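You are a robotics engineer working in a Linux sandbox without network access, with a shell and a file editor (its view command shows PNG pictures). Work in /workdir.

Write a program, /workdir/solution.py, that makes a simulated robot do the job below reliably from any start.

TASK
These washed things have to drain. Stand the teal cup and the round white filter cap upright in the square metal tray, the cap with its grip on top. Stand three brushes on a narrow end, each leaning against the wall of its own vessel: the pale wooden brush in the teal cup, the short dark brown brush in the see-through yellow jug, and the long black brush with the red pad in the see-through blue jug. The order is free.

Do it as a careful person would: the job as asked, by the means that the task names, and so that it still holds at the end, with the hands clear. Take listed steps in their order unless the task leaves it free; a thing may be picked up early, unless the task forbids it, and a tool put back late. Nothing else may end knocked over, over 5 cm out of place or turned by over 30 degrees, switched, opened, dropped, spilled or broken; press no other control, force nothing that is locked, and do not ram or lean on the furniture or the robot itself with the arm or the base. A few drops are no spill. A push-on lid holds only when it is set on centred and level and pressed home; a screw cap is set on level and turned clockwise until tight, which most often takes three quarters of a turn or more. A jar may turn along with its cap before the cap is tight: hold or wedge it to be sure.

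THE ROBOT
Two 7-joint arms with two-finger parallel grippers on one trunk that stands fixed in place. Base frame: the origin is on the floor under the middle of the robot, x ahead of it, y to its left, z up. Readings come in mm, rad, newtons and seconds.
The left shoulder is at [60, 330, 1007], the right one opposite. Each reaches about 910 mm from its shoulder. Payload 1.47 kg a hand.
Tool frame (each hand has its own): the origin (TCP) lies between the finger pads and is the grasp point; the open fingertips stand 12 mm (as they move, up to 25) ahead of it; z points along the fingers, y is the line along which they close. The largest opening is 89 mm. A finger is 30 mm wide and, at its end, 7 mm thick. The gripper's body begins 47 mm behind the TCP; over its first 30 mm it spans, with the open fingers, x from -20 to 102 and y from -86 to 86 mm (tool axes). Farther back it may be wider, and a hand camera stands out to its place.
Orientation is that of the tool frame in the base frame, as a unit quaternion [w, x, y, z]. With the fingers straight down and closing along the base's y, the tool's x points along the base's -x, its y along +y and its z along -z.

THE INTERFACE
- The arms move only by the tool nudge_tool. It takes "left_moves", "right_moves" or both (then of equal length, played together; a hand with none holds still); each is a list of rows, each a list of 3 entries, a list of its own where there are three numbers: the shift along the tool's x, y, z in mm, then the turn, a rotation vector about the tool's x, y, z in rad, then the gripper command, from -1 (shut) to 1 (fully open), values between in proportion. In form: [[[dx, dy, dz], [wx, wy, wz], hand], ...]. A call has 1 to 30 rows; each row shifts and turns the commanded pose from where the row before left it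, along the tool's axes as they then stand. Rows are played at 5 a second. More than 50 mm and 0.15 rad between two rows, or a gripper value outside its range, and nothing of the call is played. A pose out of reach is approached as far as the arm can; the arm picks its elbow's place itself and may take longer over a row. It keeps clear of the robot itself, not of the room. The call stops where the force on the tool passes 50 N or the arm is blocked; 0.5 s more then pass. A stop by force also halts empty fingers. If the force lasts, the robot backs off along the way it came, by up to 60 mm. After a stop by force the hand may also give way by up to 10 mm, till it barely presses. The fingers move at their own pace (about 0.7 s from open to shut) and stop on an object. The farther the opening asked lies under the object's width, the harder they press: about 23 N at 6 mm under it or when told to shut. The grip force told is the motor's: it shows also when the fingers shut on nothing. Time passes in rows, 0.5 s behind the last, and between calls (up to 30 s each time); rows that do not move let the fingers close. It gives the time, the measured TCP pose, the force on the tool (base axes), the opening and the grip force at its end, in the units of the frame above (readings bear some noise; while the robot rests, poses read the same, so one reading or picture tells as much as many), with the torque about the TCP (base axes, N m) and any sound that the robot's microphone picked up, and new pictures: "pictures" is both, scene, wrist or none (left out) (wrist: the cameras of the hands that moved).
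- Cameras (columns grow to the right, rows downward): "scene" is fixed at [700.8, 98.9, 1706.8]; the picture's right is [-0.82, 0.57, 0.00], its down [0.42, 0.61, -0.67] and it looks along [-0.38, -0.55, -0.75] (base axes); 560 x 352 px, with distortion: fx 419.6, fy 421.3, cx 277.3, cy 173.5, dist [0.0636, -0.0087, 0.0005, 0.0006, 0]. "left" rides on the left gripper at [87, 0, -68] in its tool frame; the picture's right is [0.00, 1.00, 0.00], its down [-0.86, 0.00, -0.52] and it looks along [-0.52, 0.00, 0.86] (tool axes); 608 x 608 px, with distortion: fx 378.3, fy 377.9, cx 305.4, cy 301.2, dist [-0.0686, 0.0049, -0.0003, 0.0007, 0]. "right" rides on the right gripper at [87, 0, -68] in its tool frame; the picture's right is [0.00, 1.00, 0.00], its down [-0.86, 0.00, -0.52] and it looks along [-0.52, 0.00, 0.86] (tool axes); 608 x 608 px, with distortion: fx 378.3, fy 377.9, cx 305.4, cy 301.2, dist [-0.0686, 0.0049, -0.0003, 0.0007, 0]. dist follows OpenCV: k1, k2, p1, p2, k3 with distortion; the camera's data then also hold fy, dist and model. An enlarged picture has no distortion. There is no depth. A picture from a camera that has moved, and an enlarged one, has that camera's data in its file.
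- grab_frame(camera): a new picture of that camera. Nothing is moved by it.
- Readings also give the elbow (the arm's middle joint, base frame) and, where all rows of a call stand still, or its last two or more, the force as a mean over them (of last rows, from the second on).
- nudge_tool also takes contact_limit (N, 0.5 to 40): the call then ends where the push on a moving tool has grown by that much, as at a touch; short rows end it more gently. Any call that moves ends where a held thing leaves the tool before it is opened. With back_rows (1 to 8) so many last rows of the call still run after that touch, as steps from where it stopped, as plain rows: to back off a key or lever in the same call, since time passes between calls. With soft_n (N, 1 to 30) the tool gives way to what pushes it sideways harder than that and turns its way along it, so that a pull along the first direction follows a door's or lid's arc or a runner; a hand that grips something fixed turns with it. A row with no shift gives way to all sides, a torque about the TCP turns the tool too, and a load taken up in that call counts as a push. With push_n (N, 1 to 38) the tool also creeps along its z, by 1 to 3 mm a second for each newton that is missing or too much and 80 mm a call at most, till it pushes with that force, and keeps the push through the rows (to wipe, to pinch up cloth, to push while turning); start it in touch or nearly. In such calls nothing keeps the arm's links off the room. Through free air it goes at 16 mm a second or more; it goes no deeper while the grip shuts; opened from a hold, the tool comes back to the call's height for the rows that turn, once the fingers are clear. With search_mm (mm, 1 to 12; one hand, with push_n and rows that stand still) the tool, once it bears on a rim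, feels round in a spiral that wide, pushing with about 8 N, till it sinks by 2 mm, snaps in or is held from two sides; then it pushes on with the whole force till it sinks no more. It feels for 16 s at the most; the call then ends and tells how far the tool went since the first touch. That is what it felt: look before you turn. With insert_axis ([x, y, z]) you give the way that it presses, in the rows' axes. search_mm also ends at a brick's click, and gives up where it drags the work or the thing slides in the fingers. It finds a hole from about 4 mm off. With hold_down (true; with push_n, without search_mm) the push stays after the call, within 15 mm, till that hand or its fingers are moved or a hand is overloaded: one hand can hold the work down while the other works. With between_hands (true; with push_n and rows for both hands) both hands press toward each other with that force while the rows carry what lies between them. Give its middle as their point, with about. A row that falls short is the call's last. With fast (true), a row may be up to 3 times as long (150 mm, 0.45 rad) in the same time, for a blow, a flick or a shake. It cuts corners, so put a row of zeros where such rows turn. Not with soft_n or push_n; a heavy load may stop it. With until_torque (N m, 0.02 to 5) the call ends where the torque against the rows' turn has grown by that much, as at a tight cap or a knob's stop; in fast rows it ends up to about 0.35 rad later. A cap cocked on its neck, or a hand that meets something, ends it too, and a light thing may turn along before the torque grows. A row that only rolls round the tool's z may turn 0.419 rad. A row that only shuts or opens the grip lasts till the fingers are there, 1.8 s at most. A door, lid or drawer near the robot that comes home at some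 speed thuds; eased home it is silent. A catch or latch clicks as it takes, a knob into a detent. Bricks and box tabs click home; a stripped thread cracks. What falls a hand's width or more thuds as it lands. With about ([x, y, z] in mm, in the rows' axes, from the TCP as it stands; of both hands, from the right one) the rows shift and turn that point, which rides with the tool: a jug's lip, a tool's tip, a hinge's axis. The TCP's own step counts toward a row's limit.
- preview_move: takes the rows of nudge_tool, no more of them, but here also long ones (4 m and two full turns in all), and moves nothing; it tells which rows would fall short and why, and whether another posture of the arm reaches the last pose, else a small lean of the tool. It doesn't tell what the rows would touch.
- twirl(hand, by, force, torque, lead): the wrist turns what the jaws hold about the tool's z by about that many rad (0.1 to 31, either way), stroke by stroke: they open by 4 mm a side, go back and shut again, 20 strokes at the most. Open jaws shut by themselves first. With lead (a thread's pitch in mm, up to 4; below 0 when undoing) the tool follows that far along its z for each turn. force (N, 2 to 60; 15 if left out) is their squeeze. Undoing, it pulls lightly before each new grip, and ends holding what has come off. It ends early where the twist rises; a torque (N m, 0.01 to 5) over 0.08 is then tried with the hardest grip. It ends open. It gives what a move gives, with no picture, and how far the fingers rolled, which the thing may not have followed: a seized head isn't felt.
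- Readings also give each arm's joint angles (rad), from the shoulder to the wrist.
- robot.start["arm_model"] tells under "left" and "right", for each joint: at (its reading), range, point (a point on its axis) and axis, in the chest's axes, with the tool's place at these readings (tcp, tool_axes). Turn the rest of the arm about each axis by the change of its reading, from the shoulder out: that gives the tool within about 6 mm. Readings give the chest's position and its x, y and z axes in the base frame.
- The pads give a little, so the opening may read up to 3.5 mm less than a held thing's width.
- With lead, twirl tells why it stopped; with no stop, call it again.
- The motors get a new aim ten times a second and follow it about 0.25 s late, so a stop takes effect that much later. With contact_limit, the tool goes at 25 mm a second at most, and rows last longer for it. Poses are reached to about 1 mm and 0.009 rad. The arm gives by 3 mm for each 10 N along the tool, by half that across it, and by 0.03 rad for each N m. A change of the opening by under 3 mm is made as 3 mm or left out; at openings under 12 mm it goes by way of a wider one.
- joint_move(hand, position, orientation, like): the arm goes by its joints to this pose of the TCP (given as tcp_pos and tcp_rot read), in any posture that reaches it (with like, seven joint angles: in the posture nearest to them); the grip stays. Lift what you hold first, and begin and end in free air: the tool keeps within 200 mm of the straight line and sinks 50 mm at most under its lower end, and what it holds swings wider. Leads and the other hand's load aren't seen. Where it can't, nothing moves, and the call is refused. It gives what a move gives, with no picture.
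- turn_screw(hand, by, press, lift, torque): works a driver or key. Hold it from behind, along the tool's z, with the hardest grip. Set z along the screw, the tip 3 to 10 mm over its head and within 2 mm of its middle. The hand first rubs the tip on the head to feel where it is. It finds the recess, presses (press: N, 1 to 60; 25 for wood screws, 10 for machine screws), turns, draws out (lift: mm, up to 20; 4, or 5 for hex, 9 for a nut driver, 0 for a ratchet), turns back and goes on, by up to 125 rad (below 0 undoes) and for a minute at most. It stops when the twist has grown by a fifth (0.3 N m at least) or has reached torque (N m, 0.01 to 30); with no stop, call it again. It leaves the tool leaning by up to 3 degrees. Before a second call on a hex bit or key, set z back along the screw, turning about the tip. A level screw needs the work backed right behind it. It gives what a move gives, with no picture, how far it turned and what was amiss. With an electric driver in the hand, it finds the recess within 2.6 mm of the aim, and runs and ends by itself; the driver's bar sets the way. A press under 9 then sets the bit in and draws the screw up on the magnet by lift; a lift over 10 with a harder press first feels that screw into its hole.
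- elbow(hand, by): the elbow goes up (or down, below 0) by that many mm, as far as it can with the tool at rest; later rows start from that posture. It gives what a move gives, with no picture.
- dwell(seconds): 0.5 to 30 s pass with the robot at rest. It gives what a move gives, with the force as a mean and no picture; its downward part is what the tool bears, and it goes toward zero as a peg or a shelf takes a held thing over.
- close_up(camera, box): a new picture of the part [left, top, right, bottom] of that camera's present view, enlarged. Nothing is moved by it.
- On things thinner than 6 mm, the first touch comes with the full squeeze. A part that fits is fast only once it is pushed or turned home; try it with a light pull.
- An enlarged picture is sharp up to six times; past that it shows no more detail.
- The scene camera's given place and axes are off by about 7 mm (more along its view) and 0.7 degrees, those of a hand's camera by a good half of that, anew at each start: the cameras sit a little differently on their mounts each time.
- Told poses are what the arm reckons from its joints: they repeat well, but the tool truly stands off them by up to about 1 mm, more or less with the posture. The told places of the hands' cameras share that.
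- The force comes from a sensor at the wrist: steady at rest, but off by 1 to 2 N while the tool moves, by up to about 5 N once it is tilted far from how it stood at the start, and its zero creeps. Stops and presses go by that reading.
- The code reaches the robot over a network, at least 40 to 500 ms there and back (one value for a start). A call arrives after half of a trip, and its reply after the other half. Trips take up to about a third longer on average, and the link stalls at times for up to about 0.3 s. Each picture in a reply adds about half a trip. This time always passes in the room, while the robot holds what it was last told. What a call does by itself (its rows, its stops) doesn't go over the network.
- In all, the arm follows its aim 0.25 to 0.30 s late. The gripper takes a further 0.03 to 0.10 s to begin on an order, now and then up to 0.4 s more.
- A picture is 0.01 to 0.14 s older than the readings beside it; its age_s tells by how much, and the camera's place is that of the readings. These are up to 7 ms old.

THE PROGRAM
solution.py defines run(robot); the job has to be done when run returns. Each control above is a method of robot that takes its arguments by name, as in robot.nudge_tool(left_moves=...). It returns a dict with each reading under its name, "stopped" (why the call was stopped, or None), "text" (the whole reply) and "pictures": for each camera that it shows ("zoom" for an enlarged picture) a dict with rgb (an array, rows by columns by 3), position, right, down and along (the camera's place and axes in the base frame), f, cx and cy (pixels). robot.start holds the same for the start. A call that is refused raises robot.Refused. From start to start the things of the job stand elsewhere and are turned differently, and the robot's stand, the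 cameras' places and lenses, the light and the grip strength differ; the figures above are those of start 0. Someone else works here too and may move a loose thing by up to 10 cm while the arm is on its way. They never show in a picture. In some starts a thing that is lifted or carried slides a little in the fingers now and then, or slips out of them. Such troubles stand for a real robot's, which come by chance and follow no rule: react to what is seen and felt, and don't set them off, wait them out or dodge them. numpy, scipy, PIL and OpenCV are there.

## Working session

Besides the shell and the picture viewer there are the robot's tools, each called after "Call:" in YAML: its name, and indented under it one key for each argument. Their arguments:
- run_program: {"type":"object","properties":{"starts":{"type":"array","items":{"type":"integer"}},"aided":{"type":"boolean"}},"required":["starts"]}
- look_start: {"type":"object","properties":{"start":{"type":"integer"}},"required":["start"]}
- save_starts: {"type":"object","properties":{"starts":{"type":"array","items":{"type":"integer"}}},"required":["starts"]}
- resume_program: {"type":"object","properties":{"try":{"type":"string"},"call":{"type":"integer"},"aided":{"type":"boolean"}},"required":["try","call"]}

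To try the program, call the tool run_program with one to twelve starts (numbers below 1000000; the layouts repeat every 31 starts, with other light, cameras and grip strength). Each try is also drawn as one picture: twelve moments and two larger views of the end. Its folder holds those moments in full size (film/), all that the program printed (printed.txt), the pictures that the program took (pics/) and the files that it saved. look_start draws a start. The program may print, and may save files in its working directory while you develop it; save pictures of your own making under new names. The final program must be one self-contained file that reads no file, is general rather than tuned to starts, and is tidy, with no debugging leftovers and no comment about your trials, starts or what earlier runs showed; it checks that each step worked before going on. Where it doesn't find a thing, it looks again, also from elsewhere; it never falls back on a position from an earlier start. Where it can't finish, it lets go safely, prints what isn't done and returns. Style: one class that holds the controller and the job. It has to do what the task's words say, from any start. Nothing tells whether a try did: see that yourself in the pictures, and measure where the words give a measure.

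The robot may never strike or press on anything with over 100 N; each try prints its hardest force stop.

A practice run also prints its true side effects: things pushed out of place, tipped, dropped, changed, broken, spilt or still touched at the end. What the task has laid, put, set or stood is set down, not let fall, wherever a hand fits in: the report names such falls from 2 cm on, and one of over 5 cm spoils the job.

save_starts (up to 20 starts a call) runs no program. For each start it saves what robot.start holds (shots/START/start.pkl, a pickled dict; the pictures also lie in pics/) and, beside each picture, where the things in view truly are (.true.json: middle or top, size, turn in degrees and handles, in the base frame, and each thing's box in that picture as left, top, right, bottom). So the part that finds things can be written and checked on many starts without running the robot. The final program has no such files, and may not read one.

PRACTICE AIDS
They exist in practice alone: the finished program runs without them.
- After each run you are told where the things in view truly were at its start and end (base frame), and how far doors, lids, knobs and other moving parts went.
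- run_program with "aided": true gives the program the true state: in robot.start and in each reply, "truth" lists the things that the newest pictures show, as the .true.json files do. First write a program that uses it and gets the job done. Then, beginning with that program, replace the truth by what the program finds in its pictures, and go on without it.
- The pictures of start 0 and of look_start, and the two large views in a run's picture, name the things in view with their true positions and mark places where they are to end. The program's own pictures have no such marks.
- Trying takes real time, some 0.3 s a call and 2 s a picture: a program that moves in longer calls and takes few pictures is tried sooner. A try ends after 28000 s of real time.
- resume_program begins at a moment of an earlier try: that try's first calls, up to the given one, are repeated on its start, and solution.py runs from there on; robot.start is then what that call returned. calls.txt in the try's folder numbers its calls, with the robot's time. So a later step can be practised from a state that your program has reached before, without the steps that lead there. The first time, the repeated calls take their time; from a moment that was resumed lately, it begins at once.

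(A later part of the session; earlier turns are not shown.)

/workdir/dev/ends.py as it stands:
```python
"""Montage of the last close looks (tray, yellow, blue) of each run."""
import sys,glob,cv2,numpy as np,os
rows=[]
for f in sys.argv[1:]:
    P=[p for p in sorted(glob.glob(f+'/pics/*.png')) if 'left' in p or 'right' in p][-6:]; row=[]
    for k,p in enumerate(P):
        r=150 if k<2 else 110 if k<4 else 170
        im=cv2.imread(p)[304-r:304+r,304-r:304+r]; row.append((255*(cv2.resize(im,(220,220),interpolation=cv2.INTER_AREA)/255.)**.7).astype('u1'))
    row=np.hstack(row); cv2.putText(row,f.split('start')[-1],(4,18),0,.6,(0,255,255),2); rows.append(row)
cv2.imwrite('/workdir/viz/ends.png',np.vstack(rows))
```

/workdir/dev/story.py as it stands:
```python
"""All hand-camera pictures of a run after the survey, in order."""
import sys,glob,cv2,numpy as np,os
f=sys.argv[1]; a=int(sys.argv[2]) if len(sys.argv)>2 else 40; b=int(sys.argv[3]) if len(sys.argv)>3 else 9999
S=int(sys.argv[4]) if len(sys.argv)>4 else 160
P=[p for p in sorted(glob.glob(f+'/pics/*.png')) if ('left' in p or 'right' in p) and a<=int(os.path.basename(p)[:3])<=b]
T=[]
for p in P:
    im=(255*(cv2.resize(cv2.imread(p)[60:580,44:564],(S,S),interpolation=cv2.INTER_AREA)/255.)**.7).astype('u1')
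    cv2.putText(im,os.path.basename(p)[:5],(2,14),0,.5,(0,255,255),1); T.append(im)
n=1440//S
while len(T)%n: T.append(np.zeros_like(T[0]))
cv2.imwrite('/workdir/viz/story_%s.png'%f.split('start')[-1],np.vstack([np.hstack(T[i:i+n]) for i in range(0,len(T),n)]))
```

View /workdir/viz/story_1241.png

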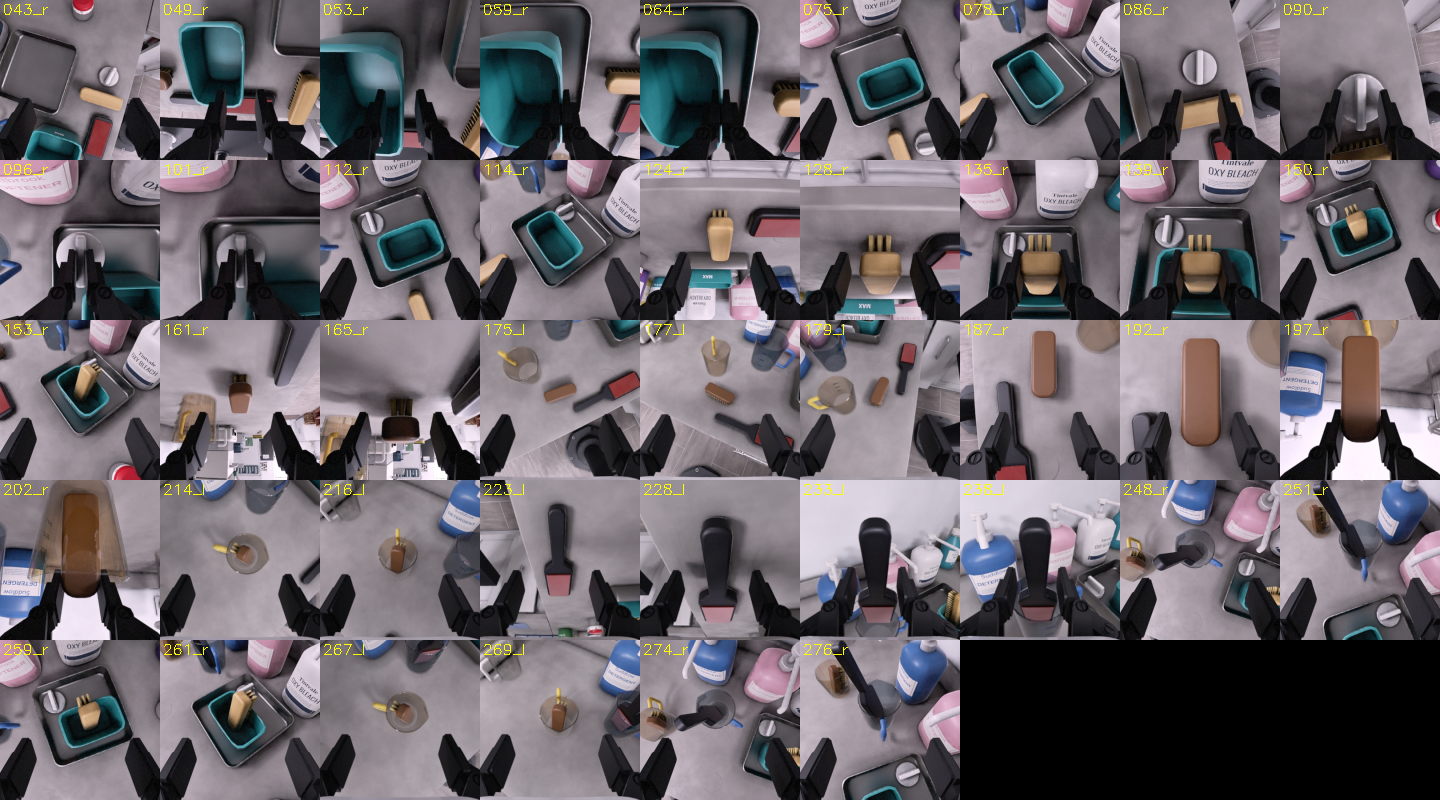

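View /workdir/viz/story_1242.png

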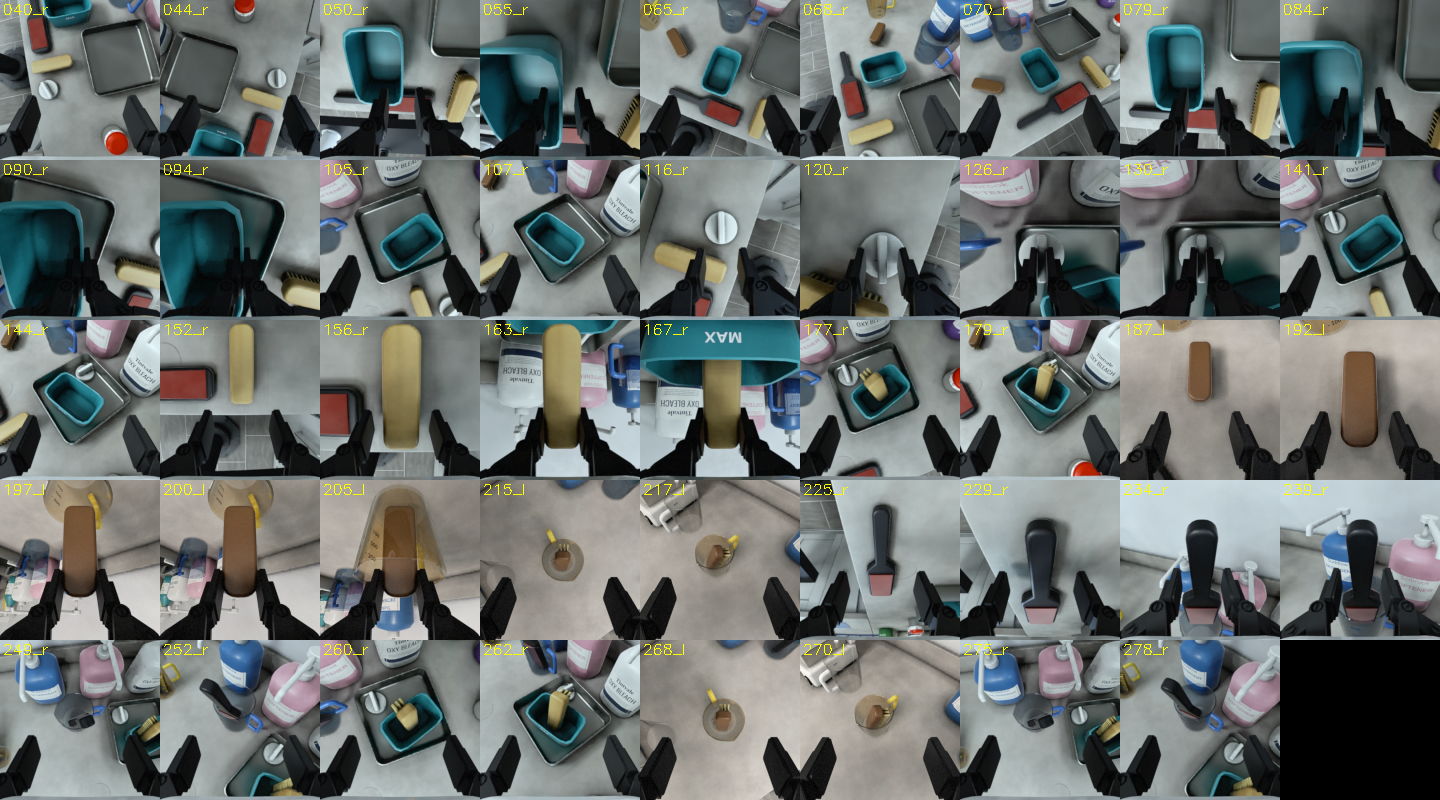

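View /workdir/viz/story_1252.png

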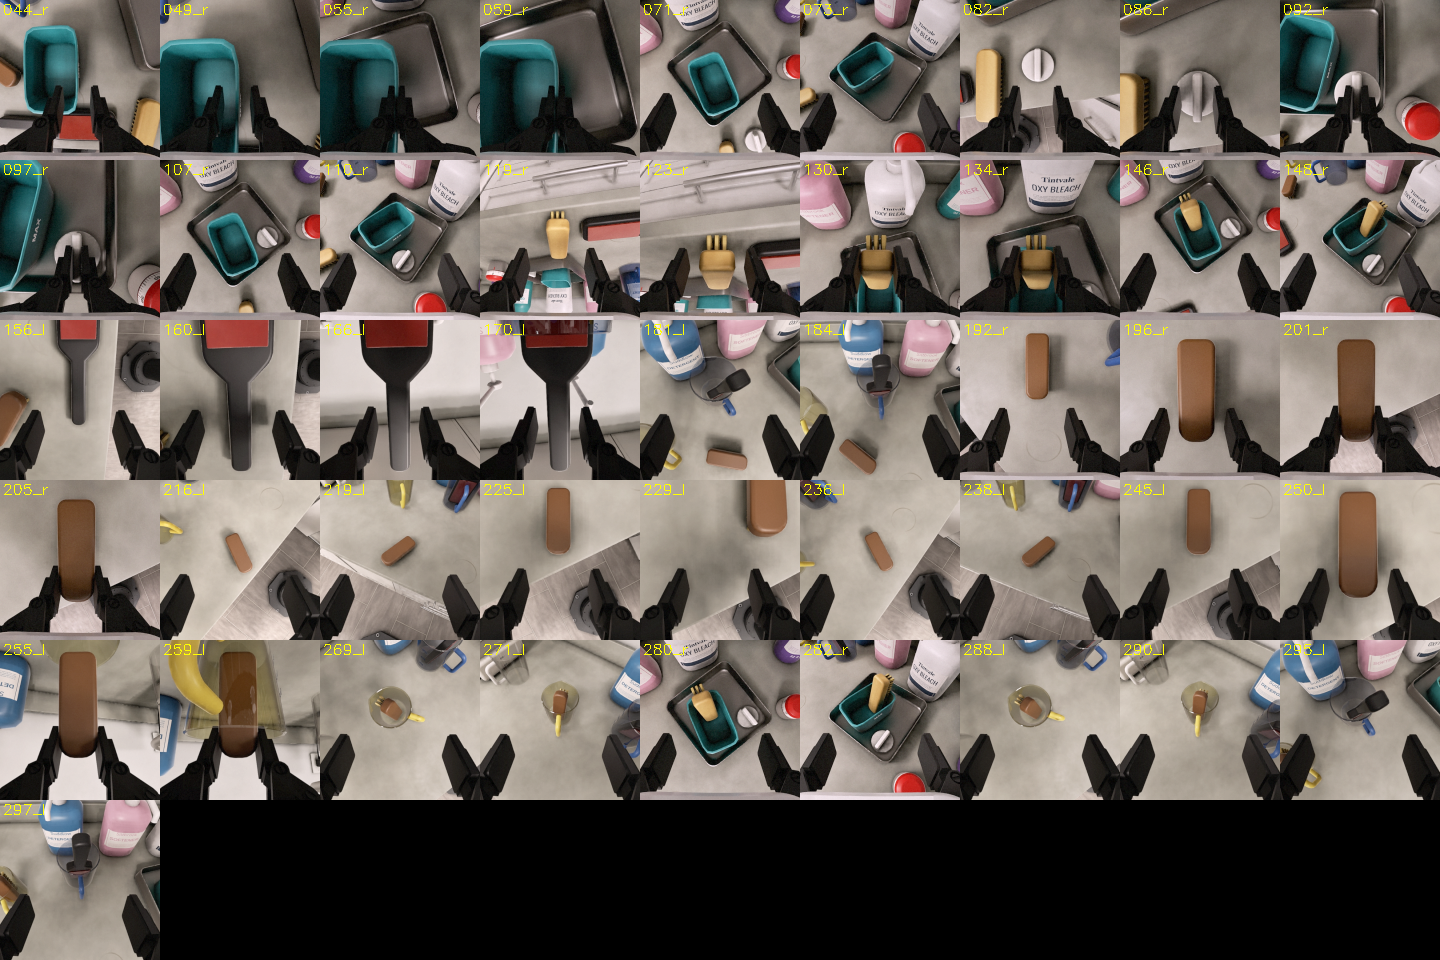

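View /workdir/viz/story_1253.png

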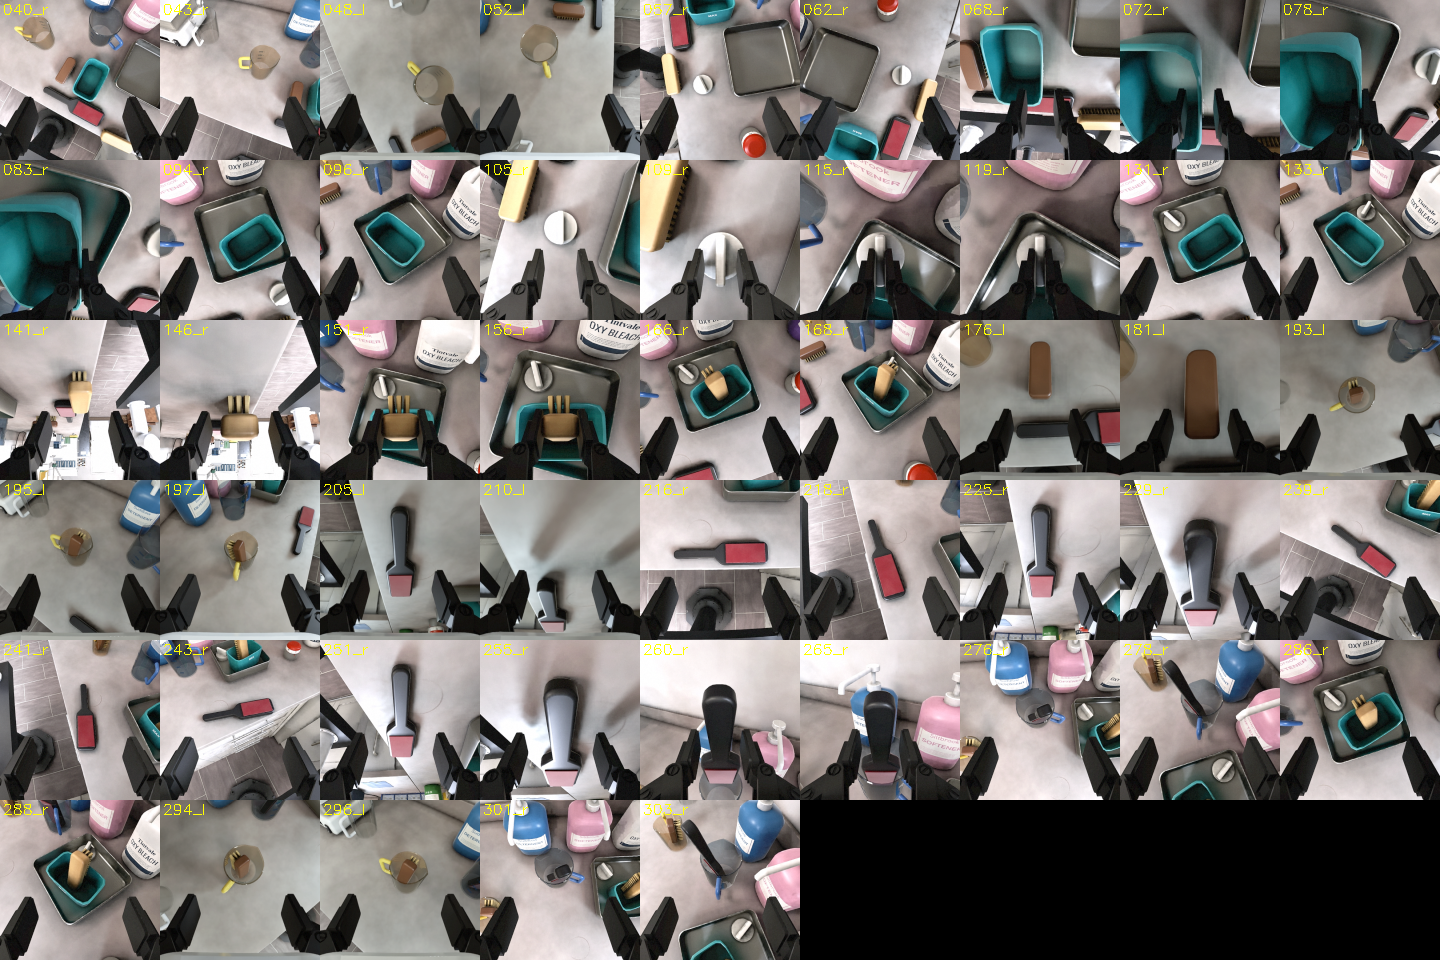

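Call:
run_program:
  starts: [1256,1257,1258,1259,1260,1261,1262,1263]

```text
start 1256: the program ran to its end; ended at 471 s after 213 calls; force stops 0; side effects: none; picture: runs/031_start1256/film.png
truly, at the start (base frame, mm): clothes brush middle [595.0, -71.0, 902.0], turned 86.0 degrees; catch jug middle [868.0, -13.0, 949.0], turned -107.0 degrees; suede brush middle [714.0, 29.0, 912.0], turned -47.0 degrees; measuring jug middle [822.0, 162.0, 941.0], turned 50.0 degrees; steam water cup middle [711.0, -81.0, 924.0], turned -10.0 degrees; steel tray middle [797.0, -336.0, 914.0], turned 169.0 degrees; pump filter middle [618.0, -335.0, 910.0], turned -4.0 degrees; collar brush middle [546.0, -283.0, 912.0], turned -105.0 degrees
truly, at the end (base frame, mm): clothes brush middle [844.0, 14.0, 1016.0], turned 164.0 degrees; catch jug middle [868.0, -13.0, 949.0], turned -107.0 degrees; suede brush middle [819.0, 147.0, 944.0], turned 173.0 degrees; measuring jug middle [823.0, 162.0, 941.0], turned 49.0 degrees; steam water cup middle [801.0, -319.0, 928.0], turned -55.0 degrees; steel tray middle [797.0, -336.0, 914.0], turned 169.0 degrees; pump filter middle [731.0, -381.0, 914.0], turned -11.0 degrees; collar brush middle [815.0, -311.0, 958.0], turned -144.0 degrees; denim patch middle [301.0, -622.0, 893.0], its own corners [[230.0, -693.0, 892.0], [368.0, -691.0, 893.0], [370.0, -554.0, 893.0], [233.0, -556.0, 894.0]], 100% lying open
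truly, parts that move: detergent pump slides from 0 (shut) to 18 (open) mm: -0 at the start, -0 to -0 on the way, -0 at the end; softener pump slides from 0 (shut) to 18 (open) mm: -0 at the start, -0 to -0 on the way, -0 at the end; water distiller switch turns from -7 (shut) to 7 (open) degrees: -7 at the start, -7 to -7 on the way, -7 at the end; dial turns from 0 (shut) to 355 (open) degrees: 0 at the start, 0 to 0 on the way, 0 at the end; oxy bleach pump slides from 0 (shut) to 18 (open) mm: -0 at the start, -0 to -0 on the way, -0 at the end; water distiller head turns from 0 (shut) to 100 (open) degrees: -0 at the start, -0 to -0 on the way, -0 at the end

start 1257: the program ran to its end; ended at 475 s after 215 calls; force stops 0; side effects: none; picture: runs/031_start1257/film.png
truly, at the start (base frame, mm): clothes brush middle [548.0, -95.0, 903.0], turned 84.0 degrees; catch jug middle [801.0, -65.0, 950.0], turned -81.0 degrees; suede brush middle [680.0, 20.0, 914.0], turned -6.0 degrees; measuring jug middle [758.0, 137.0, 943.0], turned -75.0 degrees; steam water cup middle [641.0, -90.0, 926.0], turned -97.0 degrees; steel tray middle [754.0, -379.0, 915.0], turned 174.0 degrees; pump filter middle [522.0, -345.0, 912.0], turned 43.0 degrees; collar brush middle [561.0, -269.0, 914.0], turned -6.0 degrees
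truly, at the end (base frame, mm): clothes brush middle [768.0, -49.0, 1017.0], turned -172.0 degrees; catch jug middle [801.0, -65.0, 950.0], turned -81.0 degrees; suede brush middle [758.0, 150.0, 945.0], turned 132.0 degrees; measuring jug middle [758.0, 137.0, 943.0], turned -75.0 degrees; steam water cup middle [730.0, -394.0, 930.0], turned -96.0 degrees; steel tray middle [754.0, -379.0, 915.0], turned 174.0 degrees; pump filter middle [817.0, -330.0, 916.0], turned -6.0 degrees; collar brush middle [747.0, -395.0, 959.0], turned 174.0 degrees
truly, parts that move: detergent pump slides from 0 (shut) to 18 (open) mm: -0 at the start, -0 to -0 on the way, -0 at the end; softener pump slides from 0 (shut) to 18 (open) mm: -0 at the start, -0 to -0 on the way, -0 at the end; water distiller switch turns from -7 (shut) to 7 (open) degrees: -7 at the start, -7 to -7 on the way, -7 at the end; dial turns from 0 (shut) to 355 (open) degrees: 0 at the start, 0 to 0 on the way, 0 at the end; oxy bleach pump slides from 0 (shut) to 18 (open) mm: -0 at the start, -0 to -0 on the way, -0 at the end; water distiller head turns from 0 (shut) to 100 (open) degrees: -0 at the start, -0 to -0 on the way, -0 at the end; top rag chest drawer slides from 0 (shut) to 475 (open) mm: 0 at the start, 0 to 0 on the way, 0 at the end; second rag chest drawer slides from 0 (shut) to 475 (open) mm: 0 at the start, 0 to 0 on the way, 0 at the end

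start 1258: the program ran to its end; ended at 718 s after 315 calls; force stops 0; side effects: none; picture: runs/031_start1258/film.png
truly, at the start (base frame, mm): clothes brush middle [391.0, 339.0, 914.0], turned 134.0 degrees; catch jug middle [532.0, 603.0, 961.0], turned 147.0 degrees; suede brush middle [371.0, 507.0, 924.0], turned 15.0 degrees; measuring jug middle [318.0, 676.0, 953.0], turned -18.0 degrees; steam water cup middle [478.0, 406.0, 936.0], turned 44.0 degrees; steel tray middle [690.0, 361.0, 926.0], turned 44.0 degrees; pump filter middle [533.0, 145.0, 922.0], turned 123.0 degrees; collar brush middle [573.0, 236.0, 924.0], turned 144.0 degrees
truly, at the end (base frame, mm): clothes brush middle [291.0, 402.0, 933.0], turned 151.0 degrees; catch jug middle [532.0, 603.0, 961.0], turned 147.0 degrees; suede brush middle [290.0, 687.0, 956.0], turned 150.0 degrees; measuring jug middle [315.0, 678.0, 953.0], turned -16.0 degrees; steam water cup middle [675.0, 360.0, 940.0], turned -91.0 degrees; steel tray middle [690.0, 361.0, 926.0], turned 44.0 degrees; pump filter middle [761.0, 352.0, 926.0], turned 135.0 degrees; collar brush middle [692.0, 360.0, 970.0], turned -1.0 degrees; label printer tape lid middle [482.0, -516.0, 1007.0], turned to -0.0 degrees (shut 0.0, open 100.0); label printer word dial middle [454.0, -413.0, 937.0], turned to 0.0 degrees (shut 0.0, open 180.0); label printer print button middle [404.0, -544.0, 981.0], slid to -0.0 (shut 0.0, open 2.0); label printer middle [449.0, -543.0, 953.0], turned -136.0 degrees
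truly, parts that move: label printer switch turns from -7 (shut) to 7 (open) degrees: -7 at the start, -7 to -7 on the way, -7 at the end; label printer tape lid turns from 0 (shut) to 100 (open) degrees: -0 at the start, -0 to -0 on the way, -0 at the end; label printer word dial turns from 0 (shut) to 180 (open) degrees: 0 at the start, 0 to 0 on the way, 0 at the end; detergent pump slides from 0 (shut) to 18 (open) mm: -0 at the start, -0 to -0 on the way, -0 at the end; softener pump slides from 0 (shut) to 18 (open) mm: -0 at the start, -0 to -0 on the way, -0 at the end; oxy bleach pump slides from 0 (shut) to 18 (open) mm: -0 at the start, -0 to -0 on the way, -0 at the end; shank bin turns from 0 (shut) to 42 (open) degrees: -0 at the start, -0 to -0 on the way, -0 at the end; horn bin turns from 0 (shut) to 42 (open) degrees: -0 at the start, -0 to -0 on the way, -0 at the end
Not done: the long black brush does not stand in the blue jug.

start 1259: the program ran to its end; ended at 451 s after 212 calls; force stops 0; side effects: none; picture: runs/031_start1259/film.png
truly, at the start (base frame, mm): clothes brush middle [508.0, -78.0, 915.0], turned 86.0 degrees; catch jug middle [769.0, -5.0, 962.0], turned 71.0 degrees; suede brush middle [645.0, 51.0, 925.0], turned -54.0 degrees; measuring jug middle [751.0, 224.0, 954.0], turned 75.0 degrees; steam water cup middle [617.0, -98.0, 937.0], turned -4.0 degrees; steel tray middle [725.0, -286.0, 927.0], turned -4.0 degrees; pump filter middle [499.0, -317.0, 923.0], turned -4.0 degrees; collar brush middle [526.0, -253.0, 925.0], turned -4.0 degrees
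truly, at the end (base frame, mm): clothes brush middle [735.0, -40.0, 1029.0], turned -150.0 degrees; catch jug middle [768.0, -6.0, 962.0], turned 71.0 degrees; suede brush middle [753.0, 207.0, 956.0], turned -161.0 degrees; measuring jug middle [752.0, 224.0, 954.0], turned 75.0 degrees; steam water cup middle [698.0, -298.0, 941.0], turned -79.0 degrees; steel tray middle [725.0, -286.0, 927.0], turned -4.0 degrees; pump filter middle [786.0, -250.0, 927.0], turned -4.0 degrees; collar brush middle [714.0, -295.0, 971.0], turned -169.0 degrees
truly, parts that move: detergent pump slides from 0 (shut) to 18 (open) mm: -0 at the start, -0 to -0 on the way, -0 at the end; softener pump slides from 0 (shut) to 18 (open) mm: -0 at the start, -0 to -0 on the way, -0 at the end; water distiller switch turns from -7 (shut) to 7 (open) degrees: -7 at the start, -7 to -7 on the way, -7 at the end; water distiller head turns from 0 (shut) to 100 (open) degrees: -0 at the start, -0 to -0 on the way, -0 at the end; dial turns from 0 (shut) to 355 (open) degrees: 0 at the start, 0 to 0 on the way, 0 at the end; oxy bleach pump slides from 0 (shut) to 18 (open) mm: -0 at the start, -0 to -0 on the way, -0 at the end; top rag chest drawer slides from 0 (shut) to 475 (open) mm: 0 at the start, 0 to 0 on the way, 0 at the end; second rag chest drawer slides from 0 (shut) to 475 (open) mm: 0 at the start, 0 to 0 on the way, 0 at the end

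start 1260: the program ran to its end; ended at 471 s after 227 calls; force stops 0; side effects: none; picture: runs/031_start1260/film.png
truly, at the start (base frame, mm): clothes brush middle [545.0, -30.0, 906.0], turned 84.0 degrees; catch jug middle [813.0, -38.0, 953.0], turned -3.0 degrees; suede brush middle [700.0, 15.0, 917.0], turned 93.0 degrees; measuring jug middle [798.0, 176.0, 946.0], turned -28.0 degrees; steam water cup middle [664.0, -118.0, 929.0], turned 84.0 degrees; steel tray middle [744.0, -322.0, 918.0], turned -91.0 degrees; pump filter middle [551.0, -326.0, 915.0], turned 79.0 degrees; collar brush middle [571.0, -243.0, 917.0], turned -3.0 degrees
truly, at the end (base frame, mm): clothes brush middle [763.0, -43.0, 1021.0], turned -168.0 degrees; catch jug middle [812.0, -38.0, 953.0], turned -3.0 degrees; suede brush middle [791.0, 184.0, 948.0], turned -14.0 degrees; measuring jug middle [800.0, 175.0, 946.0], turned -28.0 degrees; steam water cup middle [717.0, -339.0, 933.0], turned 89.0 degrees; steel tray middle [744.0, -322.0, 918.0], turned -91.0 degrees; pump filter middle [801.0, -268.0, 919.0], turned 30.0 degrees; collar brush middle [734.0, -338.0, 962.0], turned 179.0 degrees; denim patch middle [260.0, -621.0, 897.0], its own corners [[189.0, -693.0, 897.0], [327.0, -690.0, 898.0], [329.0, -553.0, 897.0], [192.0, -555.0, 899.0]], 100% lying open
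truly, parts that move: water distiller head turns from 0 (shut) to 100 (open) degrees: -0 at the start, -0 to -0 on the way, -0 at the end; dial turns from 0 (shut) to 355 (open) degrees: 0 at the start, 0 to 0 on the way, 0 at the end; detergent pump slides from 0 (shut) to 18 (open) mm: -0 at the start, -0 to -0 on the way, -0 at the end; softener pump slides from 0 (shut) to 18 (open) mm: -0 at the start, -0 to -0 on the way, -0 at the end; water distiller switch turns from -7 (shut) to 7 (open) degrees: -7 at the start, -7 to -7 on the way, -7 at the end; oxy bleach pump slides from 0 (shut) to 18 (open) mm: -0 at the start, -0 to -0 on the way, -0 at the end; top rag chest drawer slides from 0 (shut) to 475 (open) mm: 0 at the start, 0 to 0 on the way, 0 at the end; second rag chest drawer slides from 0 (shut) to 475 (open) mm: 0 at the start, 0 to 0 on the way, 0 at the end

start 1261: the program ran to its end; ended at 542 s after 246 calls; force stops 0; side effects: none; picture: runs/031_start1261/film.png
truly, at the start (base frame, mm): clothes brush middle [516.0, 3.0, 906.0], turned 91.0 degrees; catch jug middle [754.0, 51.0, 953.0], turned -90.0 degrees; suede brush middle [612.0, 114.0, 916.0], turned 52.0 degrees; measuring jug middle [688.0, 348.0, 945.0], turned 55.0 degrees; steam water cup middle [639.0, -41.0, 928.0], turned -85.0 degrees; steel tray middle [735.0, -249.0, 918.0], turned -173.0 degrees; pump filter middle [520.0, -254.0, 914.0], turned -5.0 degrees; collar brush middle [550.0, -169.0, 916.0], turned 1.0 degrees
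truly, at the end (base frame, mm): clothes brush middle [724.0, 60.0, 1011.0], turned -162.0 degrees; catch jug middle [754.0, 51.0, 953.0], turned -90.0 degrees; suede brush middle [681.0, 328.0, 948.0], turned 129.0 degrees; measuring jug middle [688.0, 348.0, 945.0], turned 55.0 degrees; steam water cup middle [709.0, -239.0, 932.0], turned -82.0 degrees; steel tray middle [735.0, -249.0, 918.0], turned -173.0 degrees; pump filter middle [800.0, -299.0, 918.0], turned 8.0 degrees; collar brush middle [725.0, -237.0, 962.0], turned -172.0 degrees; denim patch middle [272.0, -572.0, 897.0], its own corners [[207.0, -650.0, 896.0], [344.0, -635.0, 898.0], [334.0, -498.0, 897.0], [198.0, -512.0, 898.0]], 100% lying open
truly, parts that move: detergent pump slides from 0 (shut) to 18 (open) mm: -0 at the start, -0 to -0 on the way, -0 at the end; water distiller head turns from 0 (shut) to 100 (open) degrees: -0 at the start, -0 to -0 on the way, -0 at the end; water distiller switch turns from -7 (shut) to 7 (open) degrees: -7 at the start, -7 to -7 on the way, -7 at the end; dial turns from 0 (shut) to 355 (open) degrees: 0 at the start, 0 to 0 on the way, 0 at the end; top left findings cabinet drawer slides from 0 (shut) to 125 (open) mm: 0 at the start, 0 to 0 on the way, 0 at the end; top second findings cabinet drawer slides from 0 (shut) to 125 (open) mm: 0 at the start, 0 to 0 on the way, 0 at the end; second left findings cabinet drawer slides from 0 (shut) to 125 (open) mm: 0 at the start, 0 to 0 on the way, 0 at the end; softener pump slides from 0 (shut) to 18 (open) mm: -0 at the start, -0 to -0 on the way, -0 at the end

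start 1262: the program ran to its end; ended at 529 s after 228 calls; force stops 0; side effects: none; picture: runs/031_start1262/film.png
truly, at the start (base frame, mm): clothes brush middle [509.0, -90.0, 913.0], turned 88.0 degrees; catch jug middle [785.0, -20.0, 960.0], turned 125.0 degrees; suede brush middle [618.0, 46.0, 923.0], turned -49.0 degrees; measuring jug middle [697.0, 203.0, 952.0], turned -39.0 degrees; steam water cup middle [618.0, -106.0, 935.0], turned -2.0 degrees; steel tray middle [733.0, -290.0, 925.0], turned -2.0 degrees; pump filter middle [568.0, -352.0, 921.0], turned -139.0 degrees; collar brush middle [534.0, -264.0, 923.0], turned -2.0 degrees
truly, at the end (base frame, mm): clothes brush middle [765.0, -47.0, 1026.0], turned -158.0 degrees; catch jug middle [785.0, -20.0, 960.0], turned 125.0 degrees; suede brush middle [687.0, 217.0, 954.0], turned -159.0 degrees; measuring jug middle [697.0, 203.0, 952.0], turned -39.0 degrees; steam water cup middle [708.0, -304.0, 939.0], turned -92.0 degrees; steel tray middle [733.0, -290.0, 925.0], turned -2.0 degrees; collar brush middle [724.0, -304.0, 969.0], turned 178.0 degrees
truly, parts that move: detergent pump slides from 0 (shut) to 18 (open) mm: -0 at the start, -0 to -0 on the way, -0 at the end; water distiller head turns from 0 (shut) to 100 (open) degrees: -0 at the start, -0 to -0 on the way, -0 at the end; dial turns from 0 (shut) to 355 (open) degrees: 0 at the start, 0 to 0 on the way, 0 at the end; softener pump slides from 0 (shut) to 18 (open) mm: -0 at the start, -0 to -0 on the way, -0 at the end; top rag chest drawer slides from 0 (shut) to 475 (open) mm: 0 at the start, 0 to 0 on the way, 0 at the end; water distiller switch turns from -7 (shut) to 7 (open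) degrees: -7 at the start, -7 to -7 on the way, -7 at the end; oxy bleach pump slides from 0 (shut) to 18 (open) mm: -0 at the start, -0 to -0 on the way, -0 at the end; second rag chest drawer slides from 0 (shut) to 475 (open) mm: 0 at the start, 0 to 0 on the way, 0 at the end

start 1263: the program ran to its end; ended at 485 s after 218 calls; force stops 0; side effects: none; picture: runs/031_start1263/film.png
truly, at the start (base frame, mm): clothes brush middle [523.0, -39.0, 914.0], turned 90.0 degrees; catch jug middle [782.0, 9.0, 961.0], turned 0.0 degrees; suede brush middle [643.0, 89.0, 924.0], turned 0.0 degrees; measuring jug middle [692.0, 280.0, 953.0], turned 14.0 degrees; steam water cup middle [634.0, -24.0, 936.0], turned -99.0 degrees; steel tray middle [728.0, -269.0, 926.0], turned 179.0 degrees; pump filter middle [563.0, -301.0, 922.0], turned 0.0 degrees; collar brush middle [553.0, -211.0, 924.0], turned 0.0 degrees
truly, at the end (base frame, mm): clothes brush middle [788.0, -6.0, 1029.0], turned -29.0 degrees; catch jug middle [782.0, 9.0, 961.0], turned 1.0 degrees; suede brush middle [680.0, 273.0, 956.0], turned 147.0 degrees; measuring jug middle [692.0, 280.0, 953.0], turned 14.0 degrees; steam water cup middle [705.0, -283.0, 940.0], turned -90.0 degrees; steel tray middle [728.0, -269.0, 926.0], turned 179.0 degrees; pump filter middle [784.0, -215.0, 926.0], turned 29.0 degrees; collar brush middle [722.0, -282.0, 970.0], turned 180.0 degrees; denim patch middle [265.0, -608.0, 905.0], its own corners [[199.0, -684.0, 904.0], [336.0, -672.0, 905.0], [330.0, -535.0, 905.0], [193.0, -546.0, 906.0]], 100% lying open; descaling vinegar bottle cap middle [553.0, -691.0, 1104.0], turned -150.0 degrees
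truly, parts that move: dial turns from 0 (shut) to 355 (open) degrees: 0 at the start, 0 to 0 on the way, 0 at the end; detergent pump slides from 0 (shut) to 18 (open) mm: -0 at the start, -0 to -0 on the way, -0 at the end; softener pump slides from 0 (shut) to 18 (open) mm: -0 at the start, -0 to -0 on the way, -0 at the end; water distiller head turns from 0 (shut) to 100 (open) degrees: -0 at the start, -0 to -0 on the way, -0 at the end; water distiller switch turns from -7 (shut) to 7 (open) degrees: -7 at the start, -7 to -7 on the way, -7 at the end; oxy bleach pump slides from 0 (shut) to 18 (open) mm: -0 at the start, -0 to -0 on the way, -0 at the end; top rag chest drawer slides from 0 (shut) to 475 (open) mm: 0 at the start, 0 to 0 on the way, 0 at the end; second rag chest drawer slides from 0 (shut) to 475 (open) mm: 0 at the start, 0 to 0 on the way, 0 at the end
```

```bash
cd /workdir && for d in runs/031_start*; do echo "== $d"; cat $d/printed.txt; done; python dev/ends.py runs/031_start*; python dev/story.py runs/031_start1258 140; python dev/story.py runs/031_start1261;  python dev/story.py runs/031_start1262; python dev/story.py runs/031_start1260
```

```text
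== runs/031_start1256
== runs/031_start1257
== runs/031_start1258
Not done: the long black brush does not stand in the blue jug.
== runs/031_start1259
== runs/031_start1260
== runs/031_start1261
== runs/031_start1262
== runs/031_start1263
```

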